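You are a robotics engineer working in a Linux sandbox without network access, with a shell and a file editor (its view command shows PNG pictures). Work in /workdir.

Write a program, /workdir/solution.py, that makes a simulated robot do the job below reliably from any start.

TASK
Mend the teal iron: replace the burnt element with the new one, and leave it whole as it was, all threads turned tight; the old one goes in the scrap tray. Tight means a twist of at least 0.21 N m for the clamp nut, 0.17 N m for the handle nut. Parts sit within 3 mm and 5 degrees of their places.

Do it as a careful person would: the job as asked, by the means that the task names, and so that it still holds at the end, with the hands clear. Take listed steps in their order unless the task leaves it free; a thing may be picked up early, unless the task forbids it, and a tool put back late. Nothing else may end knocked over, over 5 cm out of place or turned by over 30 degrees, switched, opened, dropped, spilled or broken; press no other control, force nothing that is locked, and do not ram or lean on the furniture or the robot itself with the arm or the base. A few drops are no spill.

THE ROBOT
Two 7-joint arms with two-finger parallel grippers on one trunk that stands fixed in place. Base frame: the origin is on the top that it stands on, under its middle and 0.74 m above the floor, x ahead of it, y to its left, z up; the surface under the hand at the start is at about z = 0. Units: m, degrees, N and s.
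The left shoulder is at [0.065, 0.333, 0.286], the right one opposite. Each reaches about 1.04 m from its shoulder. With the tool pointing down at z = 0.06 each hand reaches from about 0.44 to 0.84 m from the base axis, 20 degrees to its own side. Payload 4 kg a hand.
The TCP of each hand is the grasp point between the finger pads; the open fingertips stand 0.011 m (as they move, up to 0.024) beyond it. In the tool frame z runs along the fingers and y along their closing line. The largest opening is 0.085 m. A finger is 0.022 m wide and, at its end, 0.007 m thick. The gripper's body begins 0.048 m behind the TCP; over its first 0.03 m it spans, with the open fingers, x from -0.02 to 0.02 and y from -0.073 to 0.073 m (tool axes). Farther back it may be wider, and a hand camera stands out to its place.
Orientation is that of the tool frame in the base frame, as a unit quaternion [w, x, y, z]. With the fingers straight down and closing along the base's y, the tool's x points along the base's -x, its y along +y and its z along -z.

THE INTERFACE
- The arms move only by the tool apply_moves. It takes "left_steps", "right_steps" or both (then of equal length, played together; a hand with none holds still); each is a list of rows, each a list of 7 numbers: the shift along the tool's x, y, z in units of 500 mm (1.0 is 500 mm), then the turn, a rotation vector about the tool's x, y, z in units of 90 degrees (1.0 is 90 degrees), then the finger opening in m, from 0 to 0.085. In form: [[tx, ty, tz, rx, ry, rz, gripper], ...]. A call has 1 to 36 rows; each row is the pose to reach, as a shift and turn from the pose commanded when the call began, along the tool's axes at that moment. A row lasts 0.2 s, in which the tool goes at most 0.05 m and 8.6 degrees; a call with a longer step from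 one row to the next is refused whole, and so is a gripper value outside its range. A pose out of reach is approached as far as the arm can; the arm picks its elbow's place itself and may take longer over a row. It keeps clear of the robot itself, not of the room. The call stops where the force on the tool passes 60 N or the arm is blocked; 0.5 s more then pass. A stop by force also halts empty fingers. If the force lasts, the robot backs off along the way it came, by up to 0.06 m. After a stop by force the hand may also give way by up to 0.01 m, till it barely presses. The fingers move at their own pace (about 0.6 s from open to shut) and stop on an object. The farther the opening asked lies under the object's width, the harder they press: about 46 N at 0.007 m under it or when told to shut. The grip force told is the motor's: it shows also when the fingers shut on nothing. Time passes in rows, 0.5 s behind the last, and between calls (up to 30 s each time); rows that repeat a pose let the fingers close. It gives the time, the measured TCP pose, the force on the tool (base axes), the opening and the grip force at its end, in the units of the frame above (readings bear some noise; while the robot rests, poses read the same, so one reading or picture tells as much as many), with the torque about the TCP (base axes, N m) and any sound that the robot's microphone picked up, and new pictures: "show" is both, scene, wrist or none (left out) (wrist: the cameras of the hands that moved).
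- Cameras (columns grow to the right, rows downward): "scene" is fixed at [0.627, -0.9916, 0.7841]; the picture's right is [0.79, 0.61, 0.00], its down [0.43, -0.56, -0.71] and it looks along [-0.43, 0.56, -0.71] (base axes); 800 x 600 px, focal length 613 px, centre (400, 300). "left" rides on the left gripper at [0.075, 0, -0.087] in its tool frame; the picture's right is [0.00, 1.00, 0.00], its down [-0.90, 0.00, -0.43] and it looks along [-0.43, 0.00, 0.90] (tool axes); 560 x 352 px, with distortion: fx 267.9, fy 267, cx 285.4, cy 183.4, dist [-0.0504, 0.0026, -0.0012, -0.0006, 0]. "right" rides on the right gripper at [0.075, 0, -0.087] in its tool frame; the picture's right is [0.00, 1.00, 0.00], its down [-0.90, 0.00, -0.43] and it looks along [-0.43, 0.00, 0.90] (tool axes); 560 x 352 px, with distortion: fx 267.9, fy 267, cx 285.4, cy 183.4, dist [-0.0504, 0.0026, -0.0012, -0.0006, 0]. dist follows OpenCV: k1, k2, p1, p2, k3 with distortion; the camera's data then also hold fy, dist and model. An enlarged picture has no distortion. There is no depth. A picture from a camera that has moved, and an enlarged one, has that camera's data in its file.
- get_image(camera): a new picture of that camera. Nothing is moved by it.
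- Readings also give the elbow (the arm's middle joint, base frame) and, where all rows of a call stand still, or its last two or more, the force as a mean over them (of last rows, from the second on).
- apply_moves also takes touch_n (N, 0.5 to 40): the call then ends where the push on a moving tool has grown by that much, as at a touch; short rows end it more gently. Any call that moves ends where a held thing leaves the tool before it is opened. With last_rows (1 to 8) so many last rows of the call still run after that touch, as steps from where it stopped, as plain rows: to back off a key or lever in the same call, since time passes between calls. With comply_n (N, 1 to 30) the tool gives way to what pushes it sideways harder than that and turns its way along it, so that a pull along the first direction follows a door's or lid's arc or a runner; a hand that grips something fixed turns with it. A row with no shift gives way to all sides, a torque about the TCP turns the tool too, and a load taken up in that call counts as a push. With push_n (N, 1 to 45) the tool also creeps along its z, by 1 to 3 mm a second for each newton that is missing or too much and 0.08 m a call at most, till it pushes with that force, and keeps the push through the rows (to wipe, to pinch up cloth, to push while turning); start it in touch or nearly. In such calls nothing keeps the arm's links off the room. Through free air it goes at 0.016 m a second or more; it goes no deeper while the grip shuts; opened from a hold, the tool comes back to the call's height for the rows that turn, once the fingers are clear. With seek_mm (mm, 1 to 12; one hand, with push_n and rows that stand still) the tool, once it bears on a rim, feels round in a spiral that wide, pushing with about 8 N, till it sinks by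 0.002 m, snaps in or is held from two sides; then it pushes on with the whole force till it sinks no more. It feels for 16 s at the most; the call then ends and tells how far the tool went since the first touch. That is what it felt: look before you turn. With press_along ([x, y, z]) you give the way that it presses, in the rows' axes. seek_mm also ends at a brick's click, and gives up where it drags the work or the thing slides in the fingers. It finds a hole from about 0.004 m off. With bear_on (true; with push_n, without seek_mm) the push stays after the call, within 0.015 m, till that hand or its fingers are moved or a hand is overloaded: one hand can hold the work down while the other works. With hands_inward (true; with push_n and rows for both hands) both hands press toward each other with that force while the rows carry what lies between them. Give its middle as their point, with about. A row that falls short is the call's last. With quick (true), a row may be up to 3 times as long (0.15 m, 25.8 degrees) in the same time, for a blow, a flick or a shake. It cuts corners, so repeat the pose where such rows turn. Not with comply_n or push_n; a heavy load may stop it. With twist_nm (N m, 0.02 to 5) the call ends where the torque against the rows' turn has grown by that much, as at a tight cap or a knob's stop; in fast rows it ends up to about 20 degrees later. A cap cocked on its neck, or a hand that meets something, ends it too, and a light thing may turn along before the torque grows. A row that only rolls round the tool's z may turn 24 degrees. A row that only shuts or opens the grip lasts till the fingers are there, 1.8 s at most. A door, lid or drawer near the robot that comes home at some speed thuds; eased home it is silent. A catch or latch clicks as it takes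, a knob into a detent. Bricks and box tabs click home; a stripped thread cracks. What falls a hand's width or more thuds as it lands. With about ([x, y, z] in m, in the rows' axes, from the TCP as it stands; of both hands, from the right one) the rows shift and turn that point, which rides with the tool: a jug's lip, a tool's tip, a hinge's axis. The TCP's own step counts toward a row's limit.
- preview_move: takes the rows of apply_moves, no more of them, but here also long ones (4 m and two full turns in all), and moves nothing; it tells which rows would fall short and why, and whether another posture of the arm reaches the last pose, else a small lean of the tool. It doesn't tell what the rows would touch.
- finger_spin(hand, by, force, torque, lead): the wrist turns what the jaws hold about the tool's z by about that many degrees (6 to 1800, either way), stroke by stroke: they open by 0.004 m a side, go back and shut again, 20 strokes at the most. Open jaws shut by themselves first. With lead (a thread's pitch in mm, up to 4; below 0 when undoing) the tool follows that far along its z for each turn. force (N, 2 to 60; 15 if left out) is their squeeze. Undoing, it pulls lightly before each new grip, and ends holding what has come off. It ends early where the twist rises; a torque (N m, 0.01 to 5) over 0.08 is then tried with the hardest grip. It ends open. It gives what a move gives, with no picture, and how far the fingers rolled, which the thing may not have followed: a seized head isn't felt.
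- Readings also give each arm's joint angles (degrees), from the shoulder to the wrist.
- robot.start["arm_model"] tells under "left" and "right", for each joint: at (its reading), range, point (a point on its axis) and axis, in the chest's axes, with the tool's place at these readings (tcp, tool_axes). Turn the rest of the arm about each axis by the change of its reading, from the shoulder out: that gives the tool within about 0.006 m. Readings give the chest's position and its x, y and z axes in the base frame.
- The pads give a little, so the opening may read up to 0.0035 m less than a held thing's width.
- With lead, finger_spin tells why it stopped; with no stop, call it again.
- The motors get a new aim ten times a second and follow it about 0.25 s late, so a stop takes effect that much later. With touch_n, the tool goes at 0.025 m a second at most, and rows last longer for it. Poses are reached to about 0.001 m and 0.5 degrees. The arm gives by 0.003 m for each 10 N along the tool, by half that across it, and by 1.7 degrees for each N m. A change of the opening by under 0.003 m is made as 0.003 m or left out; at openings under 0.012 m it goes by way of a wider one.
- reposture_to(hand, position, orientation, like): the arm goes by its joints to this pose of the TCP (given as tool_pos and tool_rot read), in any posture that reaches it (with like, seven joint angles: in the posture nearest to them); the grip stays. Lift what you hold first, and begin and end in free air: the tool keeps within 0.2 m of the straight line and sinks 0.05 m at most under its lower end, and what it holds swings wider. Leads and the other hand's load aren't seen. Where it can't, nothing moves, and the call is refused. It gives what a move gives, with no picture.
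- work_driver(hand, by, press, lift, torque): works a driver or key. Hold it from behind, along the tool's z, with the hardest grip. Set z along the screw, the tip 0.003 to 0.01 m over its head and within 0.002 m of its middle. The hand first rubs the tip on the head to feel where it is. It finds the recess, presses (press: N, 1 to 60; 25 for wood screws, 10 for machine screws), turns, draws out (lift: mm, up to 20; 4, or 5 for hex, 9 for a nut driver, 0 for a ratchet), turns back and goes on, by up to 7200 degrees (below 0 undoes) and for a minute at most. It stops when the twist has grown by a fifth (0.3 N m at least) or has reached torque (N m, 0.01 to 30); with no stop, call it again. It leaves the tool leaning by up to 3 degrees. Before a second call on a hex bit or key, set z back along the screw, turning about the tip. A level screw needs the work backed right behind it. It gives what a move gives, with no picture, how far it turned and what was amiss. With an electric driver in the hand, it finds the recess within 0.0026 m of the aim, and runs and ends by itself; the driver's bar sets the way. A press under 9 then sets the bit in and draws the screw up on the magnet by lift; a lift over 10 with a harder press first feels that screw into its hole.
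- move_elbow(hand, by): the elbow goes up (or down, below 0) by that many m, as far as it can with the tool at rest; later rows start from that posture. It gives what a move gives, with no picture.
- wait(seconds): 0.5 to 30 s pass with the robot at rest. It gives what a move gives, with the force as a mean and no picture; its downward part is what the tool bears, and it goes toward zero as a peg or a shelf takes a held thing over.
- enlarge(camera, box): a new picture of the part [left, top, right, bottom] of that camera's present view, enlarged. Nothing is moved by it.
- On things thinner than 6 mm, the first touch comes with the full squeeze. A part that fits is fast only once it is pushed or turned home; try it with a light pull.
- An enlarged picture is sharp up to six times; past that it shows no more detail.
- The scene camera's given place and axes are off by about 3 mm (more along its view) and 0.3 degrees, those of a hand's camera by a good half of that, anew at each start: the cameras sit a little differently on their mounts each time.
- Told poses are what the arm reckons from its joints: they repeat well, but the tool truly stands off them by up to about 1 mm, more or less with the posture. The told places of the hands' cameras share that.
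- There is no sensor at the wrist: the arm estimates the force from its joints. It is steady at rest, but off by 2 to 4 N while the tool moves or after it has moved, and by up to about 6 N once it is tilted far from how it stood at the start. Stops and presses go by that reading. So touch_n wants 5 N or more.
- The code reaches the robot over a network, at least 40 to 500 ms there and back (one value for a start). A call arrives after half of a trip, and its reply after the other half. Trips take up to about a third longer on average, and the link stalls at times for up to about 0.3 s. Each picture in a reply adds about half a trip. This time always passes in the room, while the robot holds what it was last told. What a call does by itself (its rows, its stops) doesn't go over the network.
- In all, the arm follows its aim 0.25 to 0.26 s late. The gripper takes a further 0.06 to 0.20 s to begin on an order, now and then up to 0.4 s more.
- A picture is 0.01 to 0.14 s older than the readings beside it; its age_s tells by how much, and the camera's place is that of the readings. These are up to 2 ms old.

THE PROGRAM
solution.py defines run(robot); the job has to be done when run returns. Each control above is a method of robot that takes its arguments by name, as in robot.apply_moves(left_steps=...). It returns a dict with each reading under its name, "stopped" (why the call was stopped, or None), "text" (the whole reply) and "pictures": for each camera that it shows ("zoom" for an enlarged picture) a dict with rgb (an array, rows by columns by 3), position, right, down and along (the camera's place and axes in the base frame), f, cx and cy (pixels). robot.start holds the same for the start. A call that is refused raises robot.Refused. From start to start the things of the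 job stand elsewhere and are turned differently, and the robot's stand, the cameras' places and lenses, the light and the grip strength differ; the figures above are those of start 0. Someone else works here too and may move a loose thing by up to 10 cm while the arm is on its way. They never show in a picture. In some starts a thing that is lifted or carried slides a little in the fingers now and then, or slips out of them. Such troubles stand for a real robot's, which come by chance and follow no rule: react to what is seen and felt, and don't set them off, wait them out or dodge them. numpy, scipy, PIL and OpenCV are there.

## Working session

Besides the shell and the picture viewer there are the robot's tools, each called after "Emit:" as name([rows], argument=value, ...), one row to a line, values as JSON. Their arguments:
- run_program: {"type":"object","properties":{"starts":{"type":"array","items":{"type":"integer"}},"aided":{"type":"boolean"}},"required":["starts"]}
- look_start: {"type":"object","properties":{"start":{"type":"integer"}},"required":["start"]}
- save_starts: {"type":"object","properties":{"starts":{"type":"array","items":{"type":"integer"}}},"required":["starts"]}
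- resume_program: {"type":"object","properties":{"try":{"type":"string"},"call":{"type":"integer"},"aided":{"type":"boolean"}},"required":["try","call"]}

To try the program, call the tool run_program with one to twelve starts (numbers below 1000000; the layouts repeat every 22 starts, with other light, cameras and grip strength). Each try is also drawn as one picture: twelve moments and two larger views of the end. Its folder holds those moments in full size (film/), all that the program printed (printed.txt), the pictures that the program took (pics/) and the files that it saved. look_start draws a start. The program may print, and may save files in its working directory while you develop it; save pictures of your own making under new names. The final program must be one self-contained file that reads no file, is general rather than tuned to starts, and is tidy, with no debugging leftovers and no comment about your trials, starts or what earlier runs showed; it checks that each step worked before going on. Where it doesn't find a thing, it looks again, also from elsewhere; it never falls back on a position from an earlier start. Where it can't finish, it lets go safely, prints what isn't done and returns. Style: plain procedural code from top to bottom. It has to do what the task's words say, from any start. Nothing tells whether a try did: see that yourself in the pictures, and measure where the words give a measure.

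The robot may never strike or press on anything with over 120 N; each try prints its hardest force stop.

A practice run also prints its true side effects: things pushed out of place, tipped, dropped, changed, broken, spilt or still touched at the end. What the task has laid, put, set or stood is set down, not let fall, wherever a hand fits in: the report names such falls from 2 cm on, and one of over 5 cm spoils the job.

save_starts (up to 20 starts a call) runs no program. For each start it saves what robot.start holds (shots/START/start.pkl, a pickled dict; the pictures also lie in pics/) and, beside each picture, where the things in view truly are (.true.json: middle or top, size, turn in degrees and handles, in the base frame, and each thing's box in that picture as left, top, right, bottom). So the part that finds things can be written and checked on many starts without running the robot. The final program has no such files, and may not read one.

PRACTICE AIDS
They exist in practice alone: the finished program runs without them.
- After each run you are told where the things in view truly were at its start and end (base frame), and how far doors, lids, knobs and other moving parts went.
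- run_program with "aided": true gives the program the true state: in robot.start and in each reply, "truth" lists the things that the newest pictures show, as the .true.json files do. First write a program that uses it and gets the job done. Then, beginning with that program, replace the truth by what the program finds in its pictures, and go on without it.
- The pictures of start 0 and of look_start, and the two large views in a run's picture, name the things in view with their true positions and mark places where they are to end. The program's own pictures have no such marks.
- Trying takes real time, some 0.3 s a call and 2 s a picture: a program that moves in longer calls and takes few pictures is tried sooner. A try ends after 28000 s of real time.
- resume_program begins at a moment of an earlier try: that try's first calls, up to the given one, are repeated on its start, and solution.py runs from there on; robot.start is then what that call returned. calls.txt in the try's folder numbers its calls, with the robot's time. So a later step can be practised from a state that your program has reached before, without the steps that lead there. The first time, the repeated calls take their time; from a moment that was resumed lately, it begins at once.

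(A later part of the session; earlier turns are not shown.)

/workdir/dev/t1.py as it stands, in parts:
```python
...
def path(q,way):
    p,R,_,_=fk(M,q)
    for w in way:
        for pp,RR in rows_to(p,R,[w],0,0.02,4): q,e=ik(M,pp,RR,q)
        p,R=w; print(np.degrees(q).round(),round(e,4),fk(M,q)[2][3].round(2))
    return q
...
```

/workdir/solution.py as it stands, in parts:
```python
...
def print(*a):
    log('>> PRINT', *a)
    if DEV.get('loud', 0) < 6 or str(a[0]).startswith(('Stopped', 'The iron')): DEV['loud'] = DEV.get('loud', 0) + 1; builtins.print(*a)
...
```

```bash
cd /workdir; ls runs/028_start12 runs/028_start12/film | head -50; grep -n "##\|>>" runs/028_start12/log.txt | cut -c1-200 | sed -n 1,140p
```

```text
runs/028_start12:
calls.txt
film
film.png
log.txt
pics
printed.txt
records.pkl
solution.py
start.pkl

runs/028_start12/film:
00_0s.png
01_64s.png
02_134s.png
03_216s.png
04_337s.png
05_466s.png
06_727s.png
07_960s.png
08_1185s.png
09_1464s.png
10_1712s.png
11_2056s.png
29:## [84] keep_spots
31:## [84] undo rear nut 7
32:## [84] come_to_nut rear nut 1
52:## [164] come_to_nut rear nut 1
71:## [206] come_to_nut rear nut 1
90:## [248] come_to_nut rear nut 1
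109:## [291] come_to_nut rear nut 1
128:## [333] come_to_nut rear nut 1
147:## [376] come_to_nut rear nut 1
166:## [421] come_to_nut rear nut 1
185:## [466] come_to_nut rear nut 1
196:## [489] bring rear nut bench
197:## [489] plan_route rear nut bench
199:## [489] approach rear nut
207:## [511] lift rear nut
210:>> held rear nut slide [1.5 0.1 0. ] tilt 0 yaw 120 w 0.0248
211:## [516] lay_down rear nut left
218:## [530] undo front nut 7
219:## [530] come_to_nut front nut 1
231:## [569] come_to_nut front nut 1
242:## [592] come_to_nut front nut 1
253:## [614] come_to_nut front nut 1
264:## [638] come_to_nut front nut 1
275:## [660] come_to_nut front nut 1
286:## [683] come_to_nut front nut 1
297:## [706] come_to_nut front nut 1
308:## [728] come_to_nut front nut 1
319:## [751] come_to_nut front nut 1
330:## [773] come_to_nut front nut 1
341:## [796] bring front nut bench
342:## [796] plan_route front nut bench
344:## [796] approach front nut
352:## [824] lift front nut
355:>> held front nut slide [-0.   0.5 -1. ] tilt 0 yaw 114 w 0.0248
356:## [829] lay_down front nut left
363:## [843] bring handle bench
364:## [843] plan_route handle bench
366:## [843] approach handle
373:## [857] lift handle
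376:>> held handle slide [0.3 0.5 0.3] tilt 0 yaw 0 w 0.0287
377:## [864] lay_down handle left
384:## [878] bring knob bench
385:## [878] plan_route knob bench
387:## [878] pull_knob
394:## [900] approach knob
418:## [941] lift knob
422:>> PRINT the knob does not come up
423:## [948] free_hands
434:## [964] plan_route knob bench
436:## [964] pull_knob
443:## [986] approach knob
467:## [1026] lift knob
473:>> held knob slide [-0.7  0.8 -6.2] tilt 1 yaw 7 w 0.0357
474:## [1043] lay_down knob left
481:## [1056] bring hood bench
482:## [1056] plan_route hood bench
484:## [1056] approach hood
491:## [1075] lift hood
494:>> held hood slide [ 1.  -1.2  0.1] tilt 0 yaw 0 w 0.042
495:## [1084] lay_down hood left
502:## [1097] undo clamp nut 7
503:## [1097] come_to_nut clamp nut 1
639:## [1338] bring clamp nut bench
640:## [1338] plan_route clamp nut bench
642:## [1338] approach clamp nut
649:## [1352] lift clamp nut
652:>> held clamp nut slide [-0.  -0.3  0.5] tilt 0 yaw 39 w 0.0276
653:## [1358] lay_down clamp nut left
660:## [1370] bring plate bench
661:## [1370] plan_route plate bench
663:## [1370] approach plate
670:## [1386] lift plate
672:>> stick {'name': 'burnt element', 'centre': [0.2, -0.286, 0.05], 'size': [0.175, 0.081, 0.023], 'yaw': 90.0, 'tilt': 0, 'foot_top_z': [0.038, 0.061]}
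673:## [1388] lay_down plate left
678:## [1397] shear
688:>> PRINT the burnt element stuck to the plate
689:## [1421] free_hands
695:## [1426] plan_route plate bench
697:## [1426] approach plate
704:## [1443] lift plate
706:>> stick {'name': 'burnt element', 'centre': [0.2, -0.288, 0.049], 'size': [0.175, 0.081, 0.023], 'yaw': 90.0, 'tilt': 0, 'foot_top_z': [0.037, 0.061]}
707:## [1445] lay_down plate left
712:## [1453] shear
722:>> PRINT the burnt element stuck to the plate
723:## [1477] free_hands
729:## [1483] plan_route plate bench
731:## [1483] approach plate
738:## [1500] lift plate
740:>> stick {'name': 'burnt element', 'centre': [0.2, -0.288, 0.049], 'size': [0.175, 0.081, 0.023], 'yaw': 90.0, 'tilt': 0, 'foot_top_z': [0.038, 0.061]}
741:## [1502] lay_down plate left
746:## [1510] shear
756:>> PRINT the burnt element stuck to the plate
757:## [1535] free_hands
762:## [1540] plan_route plate bench
764:## [1540] approach plate
771:## [1556] lift plate
773:>> stick {'name': 'burnt element', 'centre': [0.2, -0.289, 0.05], 'size': [0.175, 0.081, 0.023], 'yaw': 90.0, 'tilt': 0, 'foot_top_z': [0.038, 0.061]}
774:## [1558] lay_down plate left
779:## [1567] shear
789:>> PRINT the burnt element stuck to the plate
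790:## [1592] free_hands
795:## [1596] plan_route plate bench
797:## [1596] approach plate
804:## [1612] lift plate
806:>> stick {'name': 'burnt element', 'centre': [0.2, -0.289, 0.049], 'size': [0.175, 0.081, 0.023], 'yaw': 90.0, 'tilt': 0, 'foot_top_z': [0.037, 0.06]}
807:## [1614] lay_down plate left
812:## [1624] shear
822:>> PRINT the burnt element stuck to the plate
823:## [1648] free_hands
829:## [1654] plan_route plate bench
831:## [1654] approach plate
838:## [1671] lift plate
840:>> stick {'name': 'burnt element', 'centre': [0.2, -0.289, 0.047], 'size': [0.175, 0.081, 0.023], 'yaw': 90.0, 'tilt': 0, 'foot_top_z': [0.035, 0.058]}
841:## [1673] lay_down plate left
846:## [1682] shear
856:>> PRINT the burnt element stuck to the plate
857:## [1706] free_hands
863:## [1712] plan_route plate bench
865:## [1712] approach plate
872:## [1728] lift plate
874:>> stick {'name': 'burnt element', 'centre': [0.2, -0.291, 0.048], 'size': [0.175, 0.081, 0.023], 'yaw': 90.0, 'tilt': 0, 'foot_top_z': [0.036, 0.059]}
875:## [1730] lay_down plate left
880:## [1740] shear
890:>> PRINT the burnt element stuck to the plate
891:## [1764] free_hands
896:## [1768] plan_route plate bench
898:## [1768] approach plate
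905:## [1785] lift plate
907:>> stick {'name': 'burnt element', 'centre': [0.2, -0.291, 0.049], 'size': [0.175, 0.081, 0.023], 'yaw': 90.0, 'tilt': 0, 'foot_top_z': [0.038, 0.061]}
908:## [1787] lay_down plate left
913:## [1795] shear
923:>> PRINT the burnt element stuck to the plate
924:## [1820] free_hands
930:## [1826] plan_route plate bench
932:## [1826] approach plate
939:## [1842] lift plate
941:>> stick {'name': 'burnt element', 'centre': [0.2, -0.291, 0.049], 'size': [0.175, 0.081, 0.023], 'yaw': 90.0, 'tilt': 0, 'foot_top_z': [0.037, 0.06]}
942:## [1844] lay_down plate left
948:## [1854] shear
958:>> PRINT the burnt element stuck to the plate
```

View /workdir/start0/pics/000_scene.png

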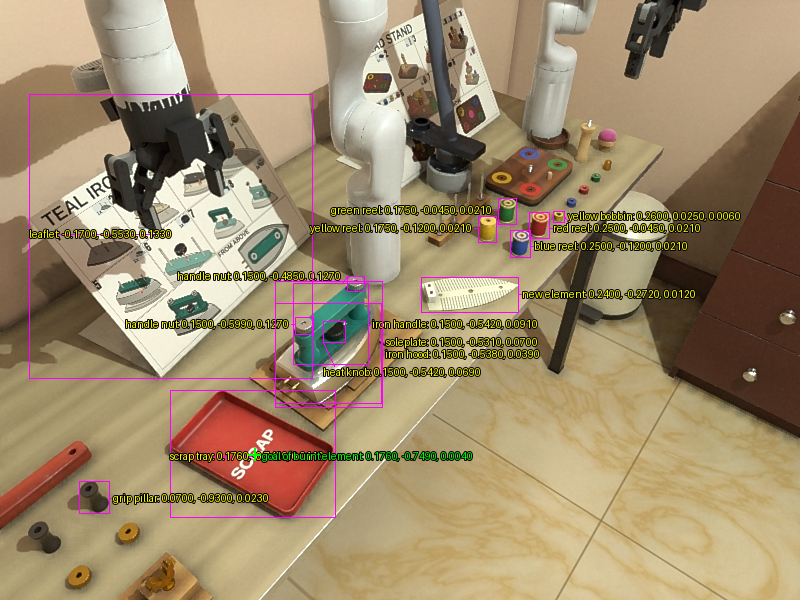

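```bash
cd /workdir; cat > dev/recs.py <<'E'
import pickle, numpy as np, cv2
def load(run):
    out=[]
    with open(f'/workdir/runs/{run}/records.pkl','rb') as f:
        while True:
            try: out.append(pickle.load(f))
            except EOFError: break
    return out
def img(r): return cv2.imdecode(np.frombuffer(r['png'],np.uint8),1)
def sheet(ims, cols, out='/workdir/pics/m.png', w=None):
    h,ww=ims[0].shape[:2]
    if w: h,ww=int(h*w/ww),w
    ims=[cv2.resize(i,(ww,h),interpolation=cv2.INTER_AREA) for i in ims]
    while len(ims)%cols: ims.append(ims[0]*0)
    cv2.imwrite(out,np.vstack([np.hstack(ims[k:k+cols]) for k in range(0,len(ims),cols)]))
E
python - <<'E'
import sys; sys.path.insert(0,'dev')
from recs import *
R=load('028_start12')
for k,r in enumerate(R[:70]): print(k,r['kind'],r['name'],r['view']['camera'],round(r['time']), end=' | ')
ims=[img(r) for r in R if r['kind']=='stick'][:2]+[img(r) for r in R if r['name']=='plate'][:2]+[img(r) for r in R if r['name']=='leaflet'][:1]
R=load('028_start0'); ims+=[img(r) for r in R if r['name']=='leaflet'][:1]
sheet(ims,2,w=700)
E
sed -n 660,690p runs/028_start12/log.txt | cut -c1-260; ls runs/016_start4 runs/020_start4; tail -45 runs/020_start4/solution.py; cat runs/020_start4/printed.txt | cut -c1-260
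```

```text
0 fingers left left 1 | 1 fingers left left 4 | 2 fingers left left 6 | 3 fingers right right 8 | 4 fingers right right 11 | 5 fingers right right 13 | 6 scene all scene 30 | 7 scene iron scene 30 | 8 wide leaflet right 54 | 9 wide tray right 65 | 10 sight tray right 65 | 11 wide new element left 77 | 12 sight new element left 77 | 13 wide sole left 84 | 14 sight sole left 84 | 15 sight rear nut right 127 | 16 sight rear nut right 169 | 17 sight rear nut right 211 | 18 sight rear nut right 254 | 19 sight rear nut right 296 | 20 sight rear nut right 339 | 21 sight rear nut right 381 | 22 sight rear nut right 426 | 23 sight rear nut right 471 | 24 sight rear nut left 504 | 25 held rear nut left 516 | 26 sight rear nut left 530 | 27 sight sole left 530 | 28 sight front nut left 550 | 29 sight front nut left 573 | 30 sight front nut left 596 | 31 sight front nut left 619 | 32 sight front nut left 642 | 33 sight front nut left 664 | 34 sight front nut left 688 | 35 sight front nut left 710 | 36 sight front nut left 733 | 37 sight front nut left 755 | 38 sight front nut left 778 | 39 sight front nut left 817 | 40 held front nut left 829 | 41 sight front nut left 843 | 42 sight sole left 843 | 43 sight handle left 850 | 44 held handle left 864 | 45 sight handle left 878 | 46 sight sole left 878 | 47 sight knob left 912 | 48 wide knob left 964 | 49 sight knob left 964 | 50 sight knob left 997 | 51 held knob left 1043 | 52 sight knob left 1056 | 53 sight sole left 1056 | 54 sight hood left 1066 | 55 held hood left 1084 | 56 sight hood left 1097 | 57 sight sole left 1097 | 58 sight clamp nut left 1106 | 59 sight clamp nut left 1344 | 60 held clamp nut left 1358 | 61 sight clamp nut left 1370 | 62 sight sole left 1370 | 63 sight plate left 1376 | 64 stick burnt element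 left 1388 | 65 wide plate left 1426 | 66 sight plate left 1426 | 67 sight plate left 1433 | 68 stick burnt element left 1445 | 69 wide plate left 1483 | ## [1370] bring plate bench
## [1370] plan_route plate bench
   -> 0.6s {'keys': [[0.2, -0.304, 0.041, 270.0, 0.0, 180.0], [0.34, -0.304, 0.022, 270.0, 0.0, 180.0]], 'cost': -1.295}
## [1370] approach plate
597 [1375] l repos0 {'like': [77.0, 54.0, 0.0, 46.0, 0.0, 80.0, 13.0]} p[0.2002, -0.304, 0.1696] a[-90.0, 0.0, 180.0] F[-0.3, 0.4, 0.5] T-0.11 w0.0403 q[78, 54, 1, 46, -1, 80, 13]  
598 [1376] l apply1  p[0.2003, -0.3039, 0.1699] a[-90.0, -0.0, 180.0] F[-0.2, 1.4, 1.1] T-0.16 w0.0693 q[78, 54, 1, 46, -1, 80, 13]  ["left joints allow a turn about the tool's z of: [30.0, -200.0]"]
   truth plate [0.2, -0.278, 0.025] 90.0 0 off [0.  4.  0.5]
600 [1378] l apply1  p[0.1992, -0.2998, 0.1701] a[-90.0, -0.0, 180.0] F[-0.4, 0.0, 0.5] T-0.21 w0.0693 q[78, 53, 2, 48, -1, 79, 13]  ["left joints allow a turn about the tool's z of: [30.0, -210.0]"]
601 [1384] l apply7 {'touch_n': 6} p[0.1997, -0.3001, 0.0414] a[-90.0, -0.0, 180.0] F[-0.1, -1.3, 1.2] T0.08 w0.0693 q[78, 60, 1, 57, 0, 63, 12]  ["left joints allow a turn about the tool's z of: [50.0, -210.0]"]
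602 [1386] l apply1  p[0.1995, -0.3002, 0.0419] a[-90.0, -0.0, 180.0] F[-0.1, -1.3, 1.1] T0.05 w0.0581 q[78, 60, 1, 57, 0, 63, 12]  ["left joints allow a turn about the tool's z of: [50.0, -210.0]"]
## [1386] lift plate
603 [1388] l apply2 {'touch_n': 10} p[0.1997, -0.3, 0.0627] a[-90.0, -0.0, 180.0] F[0.2, -0.4, -4.1] T-0.19 w0.0581 q[78, 59, 1, 56, 0, 65, 12]  ["left joints allow a turn about the tool's z of: [50.0, -210.0]"]
>> stick {'name': 'burnt element', 'centre': [0.2, -0.286, 0.05], 'size': [0.175, 0.081, 0.023], 'yaw': 90.0, 'tilt': 0, 'foot_top_z': [0.038, 0.061]}
## [1388] lay_down plate left
605 [1390] l apply1 {'touch_n': 6} p[0.1995, -0.3001, 0.05] a[-90.0, -0.0, 180.0] F[-0.1, -1.3, -2.7] T0.03 w0.0581 q[78, 60, 1, 57, 0, 64, 12]  ["left joints allow a turn about the tool's z of: [50.0, -210.0]"]
606 [1393] l apply9 {'touch_n': 6} p[0.1994, -0.3004, 0.0419] a[-90.0, -0.0, 180.0] F[0.1, -2.0, 0.8] T0.13 w0.0581 q[78, 60, 0, 57, 0, 63, 12] stopped in row 8 (left hand): the force on the tool changed by as much as was asked; the commanded pose now lies on 
607 [1394] l apply1  p[0.1994, -0.3004, 0.0421] a[-90.0, -0.0, 180.0] F[0.0, -1.6, 1.5] T0.04 w0.0696 q[78, 60, 0, 57, 0, 63, 12]  ["left joints allow a turn about the tool's z of: [50.0, -210.0]"]
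608 [1397] l apply7  p[0.2, -0.3007, 0.1707] a[-90.0, -0.0, 180.0] F[-0.4, -0.8, -0.2] T-0.16 w0.0696 q[77, 53, 0, 48, 0, 79, 12]  ["left joints allow a turn about the tool's z of: [30.0, -210.0]"]
## [1397] shear
609 [1398] l repos0 {'like': [75.0, 56.0, 0.0, 42.0, -4.0, 83.0, 15.0]} p[0.2054, -0.3082, 0.1698] a[-90.0, -0.0, 176.0] F[-0.4, 0.0, 1.6] T-0.1 w0.0696 q[75, 56, -2, 42, -2, 83, 14]  
610 [1400] l apply1  p[0.2068, -0.3083, 0.1697] a[-90.0, -0.0, 176.0] F[-0.3, -0.2, 0.9] T-0.13 w0.0763 q[74, 56, -2, 42, -2, 83, 15]  ["left joints allow a turn about the tool's z of: [60.0, -200.0]"]
611 [1401] l apply1  p[0.2058, -0.3069, 0.1701] a[-90.0, 0.0, 176.0] F[0.2, -0.8, 0.6] T-0.08 w0.0763 q[75, 56, -2, 42, -2, 84, 15]  ["left joints allow a turn about the tool's z of: [60.0, -200.0]"]
612 [1407] l apply7 {'touch_n': 6} p[0.2057, -0.3066, 0.0366] a[-90.0, 0.0, 176.0] F[0.3, -1.0, 2.1] T-0.01 w0.0763 q[74, 63, -2, 52, -1, 66, 15]  ["left joints allow a turn about the tool's z of: [180.0, -210.0]"]
613 [1409] l apply5 {'touch_n': 5} p[0.2072, -0.3074, 0.0319] a[-90.0, 0.0, 177.0] F[0.2, 0.9, 5.8] T-0.02 w0.0773 q[74, 63, -2, 52, -1, 66, 15]  ["left joints allow a turn about the tool's z of: [180.0, -210.0]"]
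614 [1410] l apply1  p[0.2065, -0.307, 0.0322] a[-90.0, 0.0, 177.0] F[-0.2, 0.6, 5.0] T0.0 w0.0766 q[75, 63, -2, 52, -1, 66, 15]  ["left joints allow a turn about the tool's z of: [180.0, -210.0]"]
615 [1416] l apply1  p[0.2057, -0.3087, 0.036] a[-90.0, -0.0, 177.0] F[-1.5, -0.4, 8.3] T-0.12 w0.0672 q[75, 63, -2, 52, -1, 66, 15]  ["left joints allow a turn about the tool's z of: [180.0, -210.0]"]
616 [1418] l apply1  p[0.2057, -0.3086, 0.0357] a[-90.0, 0.0, 177.0] F[-0.5, -0.7, 0.8] T-0.17 w0.0759 q[75, 63, -2, 52, -1, 66, 15]  ["left joints allow a turn about the tool's z of: [80.0, -210.0]"]
617 [1421] l apply8  p[0.2061, -0.3075, 0.1699] a[-90.0, 0.0, 176.0] F[-0.6, -1.8, -0.7] T-0.12 w0.0759 q[74, 56, -3, 42, -1, 83, 14]  ["left joints allow a turn about the tool's z of: [60.0, -200.0]"]
>> PRINT the burnt element stuck to the plate
## [1421] free_hands
618 [1422] l apply1  p[0.2062, -0.3075, 0.17] a[-90.0, 0.0, 176.0] F[-0.4, -1.9, -0.2] T-0.12 w0.0759 q[74, 56, -3, 42, -1, 83, 14]  ["left joints allow a turn about the tool's z of: [60.0, -200.0]"]
runs/016_start4:
calls.txt
film
film.png
log.txt
pics
printed.txt
solution.py

runs/020_start4:
calls.txt
film
film.png
log.txt
pics
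printed.txt
solution.py
    p,R=pose(h)
    return p+R@np.array([0.075,0,-0.087]),R@np.array([[0,1,0],[-0.903,0,-0.43],[-0.43,0,0.903]]).T
def zoom(cam,P,half):
    if cam=='scene':
        c=S.get('scene')
        if c is None: c=S['scene']=call('get_image',camera='scene')['pictures']['scene']
        o=c['position'];A=np.array([c['right'],c['down'],c['along']]).T;f,cx,cy=c['f'],c['cx'],c['cy'];W,H=800,600
    else:
        o,A=campose(cam);f,cx,cy=268,283,180;W,H=560,352
    v=A.T@(np.array(P)-o);u=cx+f*v[0]/v[2];w=cy+f*v[1]/v[2]
    hw=min(W/2,max(W/12,f*half/v[2]));hh=hw*H/W
    u=np.clip(u,hw,W-hw);w=np.clip(w,hh,H-hh)
    return call('enlarge',camera=cam,box=[int(u-hw),int(w-hh),int(u+hw),int(w+hh)])
def view(h,P,yaw,dist,lean=0,**k):
    R=down(yaw,lean); al=R@np.array([-0.43,0,0.903])
    return go(h,(np.array(P)-al*dist-R@np.array([0.075,0,-0.087]),R),**k)
def frame(c,yaw):
    c=np.array([*c[:2],0.]); u=Rz(yaw)[:,0]; v=Rz(yaw)[:,1]
    return lambda a,b,z:c+a*u+b*v+z*Z
def yaw_of(h):
    R=S['cmd'][h][1]; return np.degrees(np.arctan2(R[1,0],R[0,0]))
def roll(p,a,b,g,dz=0,per=23.5):
    n=int(np.ceil(abs(b-a)/per)); return [(p+Z*dz*i/n,down(a+(b-a)*i/n),g) for i in range(1,n+1)]
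def lower(h,z,**k):
    p,R=S['cmd'][h]
    if p[2]>z+0.008: go(h,((p[0],p[1],z+0.008),R))
    return go(h,((p[0],p[1],z-0.006),R),touch_n=6,step=0.002,**k)
def run(robot):
    init(robot); h='right'
    F=frame((0.4896,-0.2777),135)
    S['cmd'][h]=(F(-0.012,0,0.042),down(315))
    grip(h,0); shift(h,(0,0,0.13),step=0.02)
    c=F(0.1,-0.04,0.19); go(h,(c,down(315)),step=0.02)
    go(h,(c,down(45)),(c,down(135)),turn=6)
    c=F(0.10,-0.06,0.17); go(h,(c,down(135)),hold=2)
    G=frame(c,135)
    R=down(135,-60); p=G(0.062,0,0.17-0.042+0.031)-R[:,2]*0.023
    go('left',(p+Z*0.08-R[:,2]*0.1,down(170,-20)),(p-R[:,2]*0.06,R),grip=0.048); go('left',(p,R),step=0.015,hold=2)
    zoom('scene',G(0.05,0,0.2),0.12)
    grip('left',0); zoom('scene',G(0.0,0,0.16),0.1)
    for i in range(14):
        shift(h,(0,0,0.0015),hold=2)
        T=[t for t in truth() if 'burnt' in t['name'] or 'pressure' in t['name']]
        log('    left F',S['r']['left_wrist_force'],S['r']['left_ft_torque'],[(t['centre'][2],t['tilt']) for t in T])
    zoom('scene',G(0.0,0,0.16),0.1)
```

View /workdir/pics/m.png

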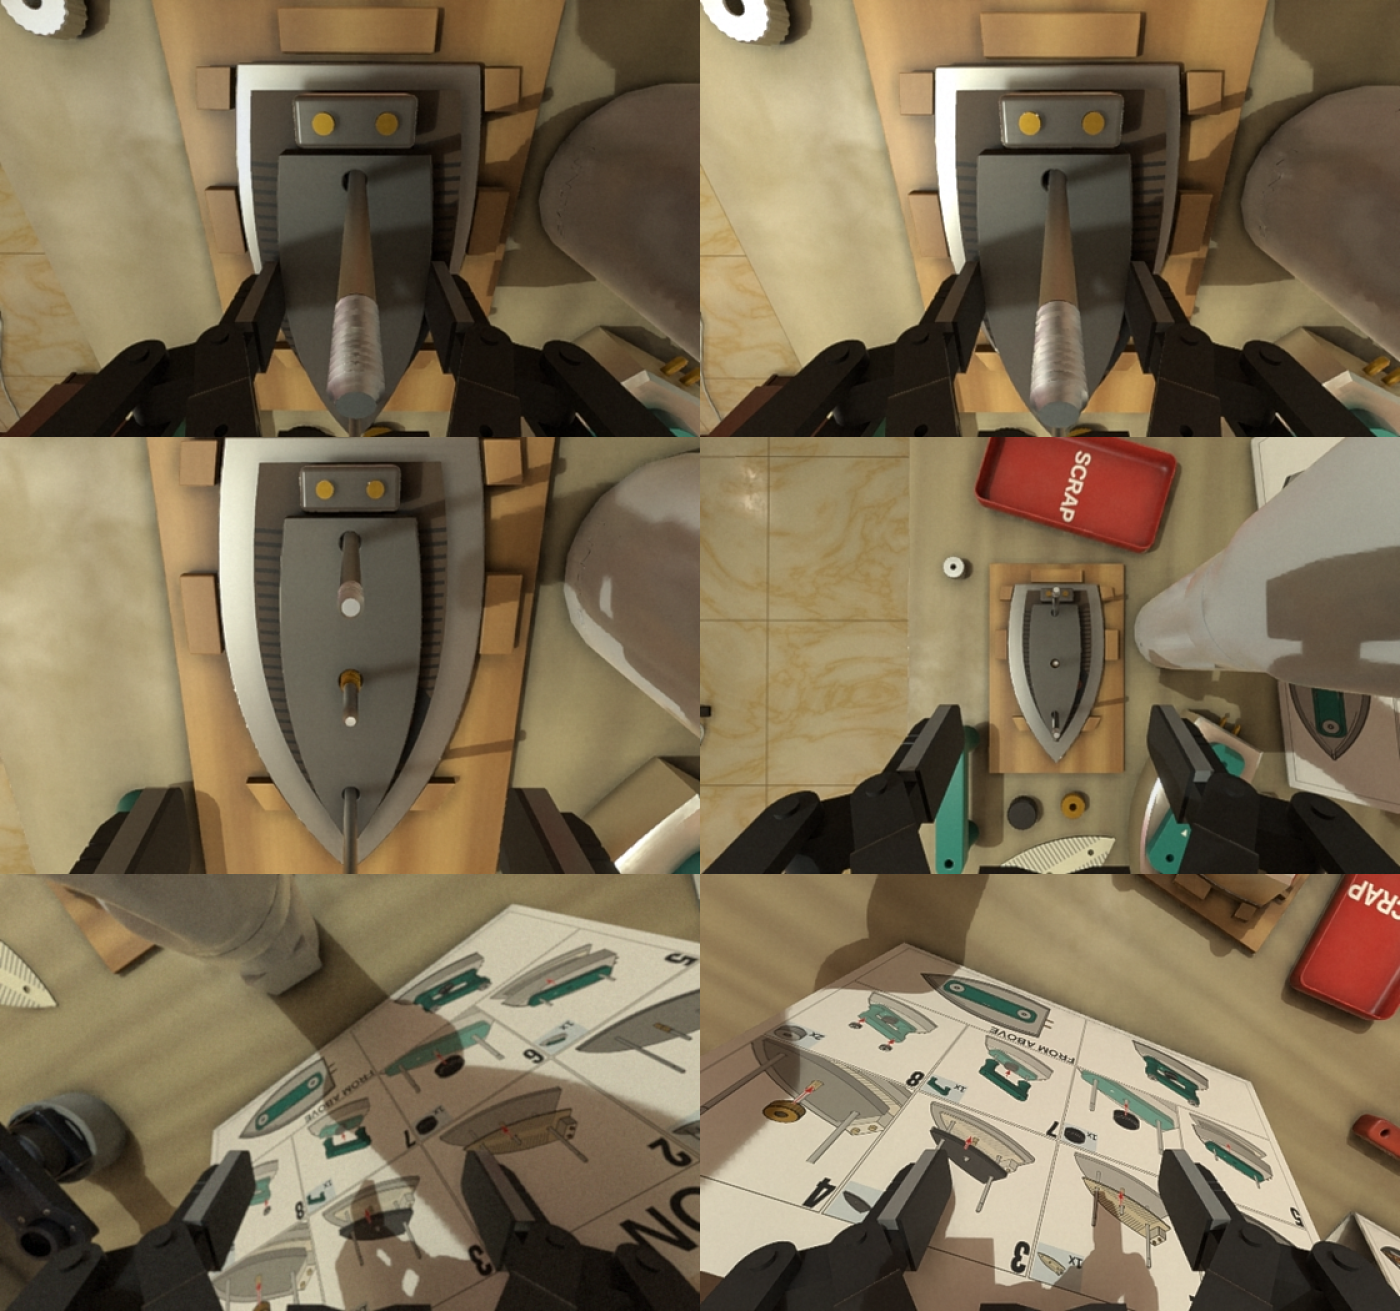

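```bash
cd /workdir; for r in 016 020 021; do echo == $r; tail -22 runs/${r}_start4/solution.py | sed -n '/^def run/,$p'; cut -c1-230 runs/${r}_start4/log.txt | head -60; done
```

```text
== 016
def run(robot):
    init(robot); h='right'
    F=frame((0.4896,-0.2777),135)
    S['cmd'][h]=(F(-0.012,0,0.042),down(315))
    grip(h,0); shift(h,(0,0,0.13),step=0.015,hold=2); truth(['plate','burnt'])
    go(h,(F(0.1,-0.04,0.19),down(315)),step=0.02)
    c=F(0.1,-0.04,0.19)
    go(h,(c,down(45)),(c,down(135)),turn=6)
    c=F(0.14,-0.04,0.12); go(h,(c+Z*0.07,down(135)),(c,down(135)),hold=2)
    G=frame(c,135)
    R=down(315,35); p=G(0.064,0,0.12-0.042+0.0285)-R[:,2]*0.023
    go('left',(p+Z*0.12-R[:,2]*0.08,down(260,10)),(p-R[:,2]*0.06,R),grip=0.048); go('left',(p,R),step=0.015,hold=2)
    zoom('scene',G(0.03,0,0.12),0.1)
    grip('left',0,show='wrist')
    for i in range(14):
        shift(h,(0,0,0.002),hold=2)
        log('    left F',S['r']['left_wrist_force'],S['r']['left_ft_torque'],S['r']['left_tool_pos'])
        if i in (3,7,13): zoom('scene',G(0.0,0,0.12),0.1); truth(['plate','burnt'])
1 [459.8] r apply_  p[0.4971, -0.2861, 0.0421] F[0.7, 0.7, 0.2] T[-0.3, 0.02, 0.13] w0.058 g45.0 q[12, 39, 10, 108, -11, 34, -40]  
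2 [462.8] r apply_  p[0.4969, -0.2863, 0.1721] F[0.3, 0.3, -5.4] T[-0.04, 0.01, 0.15] w0.058 g45.3 q[15, 26, 13, 100, -7, 55, -44]  
   truth pressure plate [0.481, -0.27, 0.154] [0.153, 0.058, 0.011] 135.0 0 [0.148, 0.16]
   truth burnt element [0.487, -0.276, 0.157] [0.175, 0.081, 0.023] 135.0 0 [0.145, 0.169]
   truth soleplate [0.481, -0.269, 0.07] [0.209, 0.112, 0.124] 135.0 0 [0.008, 0.132]
4 [465.4] r apply_  p[0.4466, -0.1788, 0.1902] F[2.2, -1.3, -3.4] T[0.21, 0.19, 0.15] w0.058 g45.0 q[30, 22, 12, 103, -5, 56, -61]  
5 [472.3] r apply_  p[0.4468, -0.1797, 0.1898] F[2.0, 0.1, -5.5] T[0.07, 0.21, 0.11] w0.058 g44.8 q[-1, 25, -31, 102, 15, 57, 99]  
6 [474.1] r apply_  p[0.4185, -0.1505, 0.1198] F[0.6, -0.3, -4.4] T[0.09, -0.04, 0.22] w0.058 g44.9 q[6, 30, -28, 110, 20, 44, 89]  
7 [478.2] l apply_  p[0.3394, -0.0713, 0.1742] F[-1.3, 1.7, 0.9] T[-0.01, -0.23, -0.06] w0.0484 g0.0 q[82, 20, 27, 127, -25, 1, 10]  
8 [480.1] l apply_  p[0.3613, -0.0943, 0.1271] F[-6.5, 7.8, 3.5] T[-0.91, -0.83, -0.05] w0.0484 g0.0 q[67, 28, 10, 126, -23, -11, 9]  
11 [482.8] l apply_ {'show': 'wrist'} p[0.3613, -0.0945, 0.1265] F[-8.3, 9.1, 2.0] T[-0.87, -1.15, 0.06] w0.0359 g44.3 q[67, 28, 10, 126, -23, -11, 9]  
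12 [484.3] r apply_  p[0.421, -0.1547, 0.1206] F[7.3, -7.5, -7.8] T[1.05, 0.88, 0.15] w0.058 g44.8 q[3, 30, -30, 110, 18, 45, 92]  
    left F [-7.4, 7.9, 2.8] [-0.88, -0.91, -0.02] [0.3613, -0.0948, 0.127]
13 [485.7] r apply_  p[0.4207, -0.1545, 0.1226] F[7.6, -7.0, -8.7] T[0.86, 0.93, 0.11] w0.058 g45.0 q[3, 30, -30, 110, 18, 45, 92]  
    left F [-7.1, 7.4, 3.6] [-0.8, -0.96, 0.0] [0.3614, -0.0949, 0.127]
14 [487.0] r apply_  p[0.4206, -0.1541, 0.1241] F[7.5, -6.9, -8.6] T[0.86, 0.87, 0.1] w0.058 g44.9 q[3, 30, -30, 109, 18, 46, 92]  
    left F [-6.9, 7.6, 3.6] [-0.81, -1.09, 0.01] [0.3615, -0.0948, 0.127]
15 [488.4] r apply_  p[0.4208, -0.1546, 0.1256] F[7.6, -7.5, -10.6] T[0.81, 0.82, 0.14] w0.058 g44.9 q[3, 30, -30, 109, 18, 46, 92]  
    left F [-6.4, 8.4, 4.8] [-0.91, -0.96, -0.07] [0.3617, -0.0952, 0.1283]
   truth pressure plate [0.436, -0.17, 0.107] [0.153, 0.058, 0.011] -46.0 2 [0.1, 0.115]
   truth burnt element [0.431, -0.165, 0.104] [0.175, 0.081, 0.023] -45.0 2 [0.089, 0.118]
   truth soleplate [0.481, -0.269, 0.07] [0.209, 0.112, 0.124] 135.0 0 [0.008, 0.132]
18 [490.6] r apply_  p[0.4207, -0.1545, 0.1273] F[6.2, -7.3, -11.1] T[0.79, 0.52, 0.2] w0.058 g44.5 q[3, 30, -30, 109, 18, 46, 92]  
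    left F [-6.8, 7.7, 5.8] [-1.04, -1.02, -0.15] [0.3616, -0.0961, 0.1294]
19 [491.9] r apply_  p[0.4203, -0.1547, 0.129] F[6.3, -6.4, -12.4] T[0.43, 0.42, 0.11] w0.058 g44.1 q[4, 29, -30, 109, 18, 46, 91]  
    left F [-6.7, 6.4, 6.8] [-0.71, -0.94, -0.02] [0.3625, -0.0954, 0.1286]
20 [493.3] r apply_  p[0.4202, -0.155, 0.1303] F[6.8, -6.3, -13.3] T[0.28, 0.43, 0.03] w0.058 g45.0 q[4, 29, -30, 109, 19, 47, 91]  
    left F [-6.8, 7.1, 8.1] [-0.78, -0.95, -0.07] [0.3625, -0.0957, 0.1297]
21 [494.6] r apply_  p[0.4203, -0.1554, 0.1313] F[6.8, -6.5, -15.1] T[0.27, 0.32, 0.05] w0.058 g44.5 q[4, 29, -29, 109, 19, 47, 91]  
    left F [-8.2, 6.9, 10.2] [-0.78, -1.04, -0.07] [0.3627, -0.0961, 0.1305]
   truth pressure plate [0.436, -0.172, 0.113] [0.153, 0.058, 0.011] -46.0 0 [0.107, 0.12]
   truth burnt element [0.432, -0.166, 0.105] [0.175, 0.081, 0.023] -45.0 2 [0.09, 0.121]
   truth soleplate [0.481, -0.269, 0.07] [0.209, 0.112, 0.124] 135.0 0 [0.008, 0.132]
24 [496.8] r apply_  p[0.4202, -0.1556, 0.1326] F[7.2, -7.0, -16.7] T[0.27, 0.28, 0.03] w0.058 g45.7 q[4, 29, -29, 109, 19, 47, 91]  
    left F [-8.6, 7.2, 11.8] [-0.72, -1.09, -0.06] [0.3627, -0.0962, 0.1318]
25 [498.1] r apply_  p[0.4201, -0.1555, 0.1341] F[7.7, -7.1, -18.3] T[0.21, 0.2, 0.04] w0.058 g45.1 q[4, 29, -29, 109, 19, 47, 91]  
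    left F [-8.6, 7.3, 13.1] [-0.88, -1.06, -0.14] [0.3627, -0.0965, 0.133]
26 [499.5] r apply_  p[0.42, -0.1563, 0.1349] F[8.0, -6.7, -20.0] T[0.06, 0.18, 0.0] w0.058 g44.7 q[5, 29, -29, 109, 19, 48, 91]  
    left F [-8.2, 6.5, 13.7] [-0.76, -1.01, -0.1] [0.3627, -0.0968, 0.1337]
27 [500.9] r apply_  p[0.4201, -0.1562, 0.1362] F[8.2, -7.3, -21.7] T[0.03, 0.14, 0.01] w0.058 g44.8 q[5, 28, -29, 109, 19, 48, 91]  
    left F [-8.5, 7.3, 15.5] [-0.86, -1.02, -0.17] [0.3627, -0.0969, 0.1347]
28 [502.2] r apply_  p[0.4204, -0.1567, 0.1379] F[9.4, -7.6, -24.0] T[0.03, 0.13, -0.04] w0.058 g44.7 q[5, 28, -29, 109, 19, 48, 90]  
    left F [-8.7, 7.4, 17.4] [-0.81, -0.99, -0.24] [0.363, -0.0972, 0.1362]
29 [503.6] r apply_  p[0.4204, -0.1569, 0.1391] F[9.2, -7.6, -25.2] T[-0.01, 0.05, -0.04] w0.058 g44.7 q[5, 28, -29, 109, 19, 48, 90]  
    left F [-9.0, 7.2, 19.1] [-0.77, -1.06, -0.22] [0.3632, -0.0973, 0.1367]
   truth pressure plate [0.436, -0.173, 0.121] [0.153, 0.058, 0.011] -46.0 1 [0.115, 0.128]
   truth burnt element [0.433, -0.168, 0.113] [0.175, 0.081, 0.023] -45.0 1 [0.1, 0.127]
   truth soleplate [0.481, -0.269, 0.07] [0.209, 0.112, 0.124] 135.0 0 [0.008, 0.132]
== 020
def run(robot):
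    init(robot); h='right'
    F=frame((0.4896,-0.2777),135)
    S['cmd'][h]=(F(-0.012,0,0.042),down(315))
    grip(h,0); shift(h,(0,0,0.13),step=0.02)
    c=F(0.1,-0.04,0.19); go(h,(c,down(315)),step=0.02)
    go(h,(c,down(45)),(c,down(135)),turn=6)
    c=F(0.10,-0.06,0.17); go(h,(c,down(135)),hold=2)
    G=frame(c,135)
    R=down(135,-60); p=G(0.062,0,0.17-0.042+0.031)-R[:,2]*0.023
    go('left',(p+Z*0.08-R[:,2]*0.1,down(170,-20)),(p-R[:,2]*0.06,R),grip=0.048); go('left',(p,R),step=0.015,hold=2)
    zoom('scene',G(0.05,0,0.2),0.12)
    grip('left',0); zoom('scene',G(0.0,0,0.16),0.1)
    for i in range(14):
        shift(h,(0,0,0.0015),hold=2)
        T=[t for t in truth() if 'burnt' in t['name'] or 'pressure' in t['name']]
        log('    left F',S['r']['left_wrist_force'],S['r']['left_ft_torque'],[(t['centre'][2],t['tilt']) for t in T])
    zoom('scene',G(0.0,0,0.16),0.1)
1 [459.8] r apply_  p[0.4971, -0.2861, 0.0421] F[0.7, 0.7, 0.2] T[-0.3, 0.02, 0.13] w0.058 g45.0 q[12, 39, 10, 108, -11, 34, -40]  
2 [462.0] r apply_  p[0.4967, -0.2864, 0.1724] F[1.0, 1.0, -6.5] T[-0.11, 0.08, 0.09] w0.058 g44.4 q[15, 26, 14, 100, -7, 55, -44]  
3 [464.1] r apply_  p[0.4462, -0.1793, 0.1902] F[1.6, -0.8, -5.7] T[0.11, -0.01, 0.13] w0.058 g45.1 q[30, 22, 12, 103, -5, 56, -61]  
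4 [471.1] r apply_  p[0.4465, -0.1794, 0.1898] F[0.9, 0.9, -7.5] T[-0.09, 0.08, 0.12] w0.058 g45.1 q[-1, 25, -31, 102, 15, 57, 99]  
5 [472.5] r apply_  p[0.4603, -0.165, 0.1701] F[1.7, 0.5, -5.5] T[-0.04, 0.13, 0.09] w0.058 g44.7 q[2, 29, -30, 100, 17, 55, 96]  
6 [477.9] l apply_  p[0.3663, -0.0705, 0.2007] F[-0.5, 1.4, 1.2] T[0.12, -0.01, -0.13] w0.0484 g0.1 q[62, 26, 1, 144, 162, 50, 3]  
7 [480.6] l apply_  p[0.4031, -0.1067, 0.17] F[-0.1, 1.0, -0.3] T[-0.06, 0.0, 0.03] w0.0484 g0.0 q[59, 34, 1, 136, 166, 50, 2]  
10 [482.8] l apply_  p[0.4026, -0.1062, 0.1706] F[-0.9, 1.1, 0.0] T[0.03, 0.01, -0.09] w0.0359 g45.1 q[59, 34, 1, 136, 165, 50, 2]  
12 [484.6] r apply_  p[0.4613, -0.165, 0.1717] F[2.7, 0.6, -6.1] T[-0.03, 0.31, 0.09] w0.058 g44.7 q[2, 29, -30, 100, 17, 56, 97]  
    left F [-0.8, 1.0, 0.0] [0.04, 0.02, -0.09] [(0.154, 0), (0.155, 0)]
14 [486.3] r apply_  p[0.4611, -0.1649, 0.1732] F[3.0, 0.7, -5.8] T[0.02, 0.44, 0.08] w0.058 g44.7 q[2, 28, -30, 100, 17, 56, 97]  
    left F [-0.8, 1.0, 0.0] [0.04, 0.02, -0.09] [(0.155, 0), (0.155, 0)]
16 [488.1] r apply_  p[0.4609, -0.1651, 0.1752] F[3.1, 0.1, -5.6] T[0.06, 0.44, 0.05] w0.058 g44.7 q[2, 28, -30, 100, 16, 56, 97]  
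    left F [-0.7, 1.0, 0.0] [0.03, 0.03, -0.1] [(0.157, 0), (0.155, 0)]
18 [489.9] r apply_  p[0.4607, -0.1651, 0.1763] F[2.9, 0.4, -5.3] T[0.01, 0.37, 0.06] w0.058 g45.0 q[1, 28, -30, 100, 16, 56, 97]  
    left F [-0.7, 1.1, 0.1] [0.03, 0.03, -0.12] [(0.158, 0), (0.155, 0)]
20 [491.6] r apply_  p[0.4606, -0.1653, 0.1778] F[2.4, 0.5, -5.5] T[0.0, 0.28, 0.02] w0.058 g44.3 q[1, 28, -30, 100, 16, 56, 97]  
    left F [-0.7, 1.1, 0.0] [0.03, 0.02, -0.1] [(0.16, 0), (0.155, 0)]
22 [493.4] r apply_  p[0.4603, -0.1652, 0.1791] F[2.1, 0.2, -5.5] T[0.02, 0.27, 0.01] w0.058 g44.9 q[1, 28, -30, 100, 16, 57, 97]  
    left F [-0.7, 1.1, 0.1] [0.03, 0.05, -0.1] [(0.161, 0), (0.155, 0)]
24 [495.1] r apply_  p[0.4605, -0.1652, 0.1806] F[1.6, 0.2, -6.5] T[0.03, 0.17, 0.03] w0.058 g44.8 q[1, 28, -30, 100, 16, 57, 97]  
    left F [-0.7, 1.1, 0.1] [0.03, 0.02, -0.09] [(0.163, 0), (0.155, 0)]
26 [496.9] r apply_  p[0.4603, -0.1652, 0.1822] F[1.5, -0.4, -6.1] T[0.09, 0.22, 0.03] w0.058 g44.8 q[1, 28, -30, 99, 16, 57, 97]  
    left F [-0.7, 1.1, 0.1] [0.03, 0.02, -0.1] [(0.164, 0), (0.155, 0)]
28 [498.6] r apply_  p[0.4605, -0.1653, 0.1834] F[1.9, -0.8, -5.8] T[0.17, 0.25, 0.02] w0.058 g44.6 q[1, 28, -30, 99, 16, 57, 97]  
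    left F [-0.6, 1.1, 0.1] [0.04, 0.04, -0.13] [(0.166, 0), (0.155, 0)]
30 [500.4] r apply_  p[0.4606, -0.1651, 0.1852] F[2.1, -0.4, -6.0] T[0.11, 0.25, -0.03] w0.058 g44.9 q[1, 28, -30, 99, 16, 58, 97]  
    left F [-0.6, 1.1, 0.0] [0.04, 0.02, -0.14] [(0.167, 0), (0.155, 0)]
32 [502.2] r apply_  p[0.4608, -0.1651, 0.1868] F[2.7, -0.8, -6.1] T[0.18, 0.32, -0.02] w0.058 g45.2 q[1, 27, -30, 99, 16, 58, 97]  
    left F [-0.6, 1.1, 0.0] [0.04, 0.02, -0.11] [(0.169, 0), (0.155, 0)]
34 [503.9] r apply_  p[0.4606, -0.1651, 0.1884] F[2.0, -0.8, -6.4] T[0.17, 0.25, -0.04] w0.058 g44.6 q[1, 27, -30, 99, 16, 58, 97]  
    left F [-0.6, 1.1, 0.0] [0.02, 0.03, -0.11] [(0.17, 0), (0.154, 0)]
36 [505.7] r apply_  p[0.4605, -0.1653, 0.1895] F[1.7, -0.5, -6.2] T[0.09, 0.16, 0.02] w0.058 g44.6 q[1, 27, -30, 99, 16, 58, 98]  
    left F [-0.6, 1.1, 0.0] [0.04, 0.02, -0.12] [(0.172, 0), (0.154, 0)]
38 [507.4] r apply_  p[0.4604, -0.1654, 0.1911] F[1.4, -1.0, -6.2] T[0.14, 0.11, 0.06] w0.058 g45.1 q[1, 27, -30, 99, 16, 58, 98]  
    left F [-0.6, 1.1, 0.0] [0.04, 0.02, -0.13] [(0.173, 0), (0.154, 0)]
== 021
def run(robot):
    init(robot); h='right'
    F=frame((0.4896,-0.2777),135); R=down(315)
    S['cmd'][h]=(F(-0.012,0,0.042),R)
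    def free(tag):
        grip(h,0); go(h,(F(-0.012,0,0.057),R),hold=1,step=0.005)
        T=truth()
        log('>>',tag,[t['centre'] for t in T if 'burnt' in t['name'] or 'pressure' in t['name']])
        go(h,(F(-0.012,0,0.0415),R),hold=1,step=0.005)
    def pinch(s,g):
        Q=down(315,0,4*s)
        grip(h,0.076); go(h,(F(-0.016,0.006*s,0.045),Q))
        go(h,(F(-0.016,0.006*s,0.028),Q),touch_n=5,step=0.002)
        shift(h,(0,0,0.001)); zoom(h,F(-0.03,0,0.02),0.06); grip(h,g); zoom(h,F(-0.03,0,0.02),0.06)
        grip(h,0.076); zoom(h,F(-0.03,0,0.02),0.06); go(h,(F(-0.016,0.006*s,0.045),Q),(F(-0.012,0,0.042),R))
    pinch(1,0); free('hard')
    grip(h,0.07); free('again')
    go(h,(F(-0.012,0,0.036),R),hold=3,step=0.002); go(h,(F(-0.012,0,0.042),R)); free('pressed')
    pinch(-1,0); free('other side')
1 [459.6] r apply_  p[0.4972, -0.286, 0.0423] F[0.8, 0.8, 0.5] T[-0.17, 0.15, 0.22] w0.0767 g0.1 q[12, 39, 10, 108, -11, 34, -40]  
2 [460.6] r apply_  p[0.4959, -0.2937, 0.0448] F[1.3, 0.1, 0.5] T[0.11, 0.18, 0.17] w0.0767 g0.1 q[7, 37, 6, 111, -14, 30, -35]  
3 [463.2] r apply_ {'touch_n': 5} p[0.4964, -0.2938, 0.0331] F[1.3, 1.3, 0.9] T[-0.06, 0.1, 0.25] w0.0767 g0.6 q[7, 39, 6, 111, -14, 28, -35] stopped in row 9 (right hand): the force on the tool changed by as much as was asked; th
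4 [464.2] r apply_  p[0.4964, -0.2941, 0.0341] F[1.3, 0.7, -1.0] T[-0.03, 0.06, 0.21] w0.0767 g0.0 q[7, 39, 6, 111, -14, 28, -35]  
6 [470.4] r apply_  p[0.4968, -0.2944, 0.0361] F[2.3, 0.2, 3.4] T[-0.52, 0.46, 0.03] w0.0676 g45.0 q[7, 38, 6, 111, -14, 29, -36]  
8 [472.9] r apply_  p[0.4969, -0.2949, 0.0361] F[2.4, 0.7, -1.1] T[0.0, 0.22, 0.13] w0.0759 g0.1 q[7, 39, 6, 111, -14, 29, -36]  
10 [474.5] r apply_  p[0.4979, -0.2867, 0.0423] F[0.8, 0.1, -0.7] T[-0.06, 0.09, 0.23] w0.0759 g0.1 q[13, 39, 10, 108, -11, 34, -40]  
11 [476.4] r apply_  p[0.4972, -0.2868, 0.0418] F[-0.3, -1.7, 0.0] T[0.12, 0.3, 0.15] w0.058 g44.7 q[13, 39, 10, 108, -11, 34, -40]  
12 [477.9] r apply_  p[0.4973, -0.2863, 0.057] F[-0.8, -1.6, -5.7] T[0.02, 0.04, 0.03] w0.058 g44.8 q[13, 37, 11, 107, -11, 37, -41]  
>> hard [[0.482, -0.271, 0.039], [0.489, -0.275, 0.043]]
14 [480.1] r apply_  p[0.4972, -0.2866, 0.042] F[-0.5, -1.1, -3.8] T[0.07, -0.04, 0.36] w0.058 g44.8 q[13, 39, 10, 108, -11, 34, -40]  
15 [481.4] r apply_  p[0.4979, -0.2863, 0.0414] F[-0.6, -0.7, -0.6] T[0.08, -0.19, 0.24] w0.0707 g0.1 q[12, 39, 10, 108, -12, 34, -40]  
16 [483.3] r apply_  p[0.4974, -0.2867, 0.0418] F[-0.7, -2.3, -0.5] T[-0.16, -0.22, 0.1] w0.058 g44.5 q[12, 39, 10, 108, -12, 34, -40]  
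17 [485.1] r apply_  p[0.497, -0.2864, 0.0554] F[0.6, -1.1, -7.0] T[0.04, 0.09, 0.1] w0.058 g45.1 q[13, 38, 11, 107, -11, 36, -41]  
>> again [[0.481, -0.271, 0.038], [0.489, -0.275, 0.041]]
19 [487.2] r apply_  p[0.4974, -0.2866, 0.0417] F[0.2, -1.0, -3.7] T[-0.01, -0.07, 0.26] w0.058 g44.9 q[13, 39, 10, 108, -12, 34, -40]  
20 [489.2] r apply_  p[0.4975, -0.2865, 0.0416] F[-3.1, -2.0, 7.0] T[-0.06, -0.14, 0.36] w0.058 g45.0 q[13, 39, 10, 108, -12, 34, -40]  
21 [490.1] r apply_  p[0.4974, -0.2865, 0.0416] F[0.4, -1.6, -2.8] T[0.18, 0.06, 0.33] w0.058 g44.8 q[13, 39, 10, 108, -12, 34, -40]  
22 [491.1] r apply_  p[0.4974, -0.2865, 0.0416] F[0.3, -1.2, -3.7] T[0.05, -0.08, 0.27] w0.058 g44.4 q[13, 39, 10, 108, -12, 34, -40]  
23 [492.7] r apply_  p[0.4972, -0.2865, 0.0569] F[-1.3, -1.4, -5.3] T[0.04, 0.11, 0.02] w0.058 g44.5 q[13, 37, 11, 107, -11, 37, -41]  
>> pressed [[0.481, -0.271, 0.04], [0.489, -0.275, 0.043]]
25 [494.8] r apply_  p[0.4975, -0.2866, 0.0416] F[-0.7, -2.4, -4.2] T[0.23, -0.02, 0.42] w0.058 g44.9 q[13, 39, 10, 108, -12, 34, -40]  
26 [496.0] r apply_  p[0.498, -0.286, 0.0411] F[0.3, -1.3, -1.1] T[0.12, 0.03, 0.36] w0.0767 g0.1 q[13, 39, 10, 108, -12, 34, -40]  
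27 [496.9] r apply_  p[0.5045, -0.2853, 0.0449] F[1.0, -0.9, -0.6] T[0.2, 0.02, 0.1] w0.0767 g0.0 q[16, 41, 13, 103, -10, 40, -43]  
28 [499.8] r apply_ {'touch_n': 5} p[0.5048, -0.2852, 0.0328] F[1.3, -1.0, 1.2] T[0.19, 0.25, 0.07] w0.0767 g0.3 q[15, 42, 13, 103, -10, 38, -43] stopped in row 9 (right hand): the force on the tool changed by as much as was asked
29 [500.7] r apply_  p[0.505, -0.285, 0.033] F[2.0, -0.4, -0.9] T[0.09, 0.3, 0.07] w0.0767 g0.5 q[16, 42, 13, 103, -10, 38, -43]  
31 [506.9] r apply_  p[0.5055, -0.2856, 0.036] F[-1.4, -2.4, 6.3] T[0.48, -0.23, 0.15] w0.0668 g44.7 q[15, 42, 12, 103, -10, 38, -43]  
33 [508.9] r apply_  p[0.5052, -0.2859, 0.0358] F[0.7, -0.6, -0.5] T[0.04, 0.01, 0.18] w0.0767 g0.0 q[15, 42, 12, 104, -10, 38, -43]  
35 [510.4] r apply_  p[0.4979, -0.2855, 0.0408] F[1.8, -1.2, -0.1] T[0.35, 0.18, 0.11] w0.0767 g0.1 q[13, 39, 10, 107, -11, 34, -40]  
36 [512.3] r apply_  p[0.4978, -0.2859, 0.0408] F[1.4, -1.1, 0.3] T[0.26, 0.2, 0.2] w0.058 g44.4 q[13, 39, 10, 107, -11, 34, -40]  
37 [513.8] r apply_  p[0.4985, -0.2857, 0.0561] F[1.0, 1.9, -5.7] T[-0.23, -0.02, 0.0] w0.058 g44.8 q[13, 38, 11, 107, -11, 37, -40]  
>> other side [[0.484, -0.271, 0.04], [0.488, -0.278, 0.028]]
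39 [516.0] r apply_  p[0.4981, -0.286, 0.041] F[1.4, -0.8, -3.2] T[0.26, 0.25, 0.25] w0.058 g45.3 q[13, 39, 11, 107, -11, 34, -40]  
```

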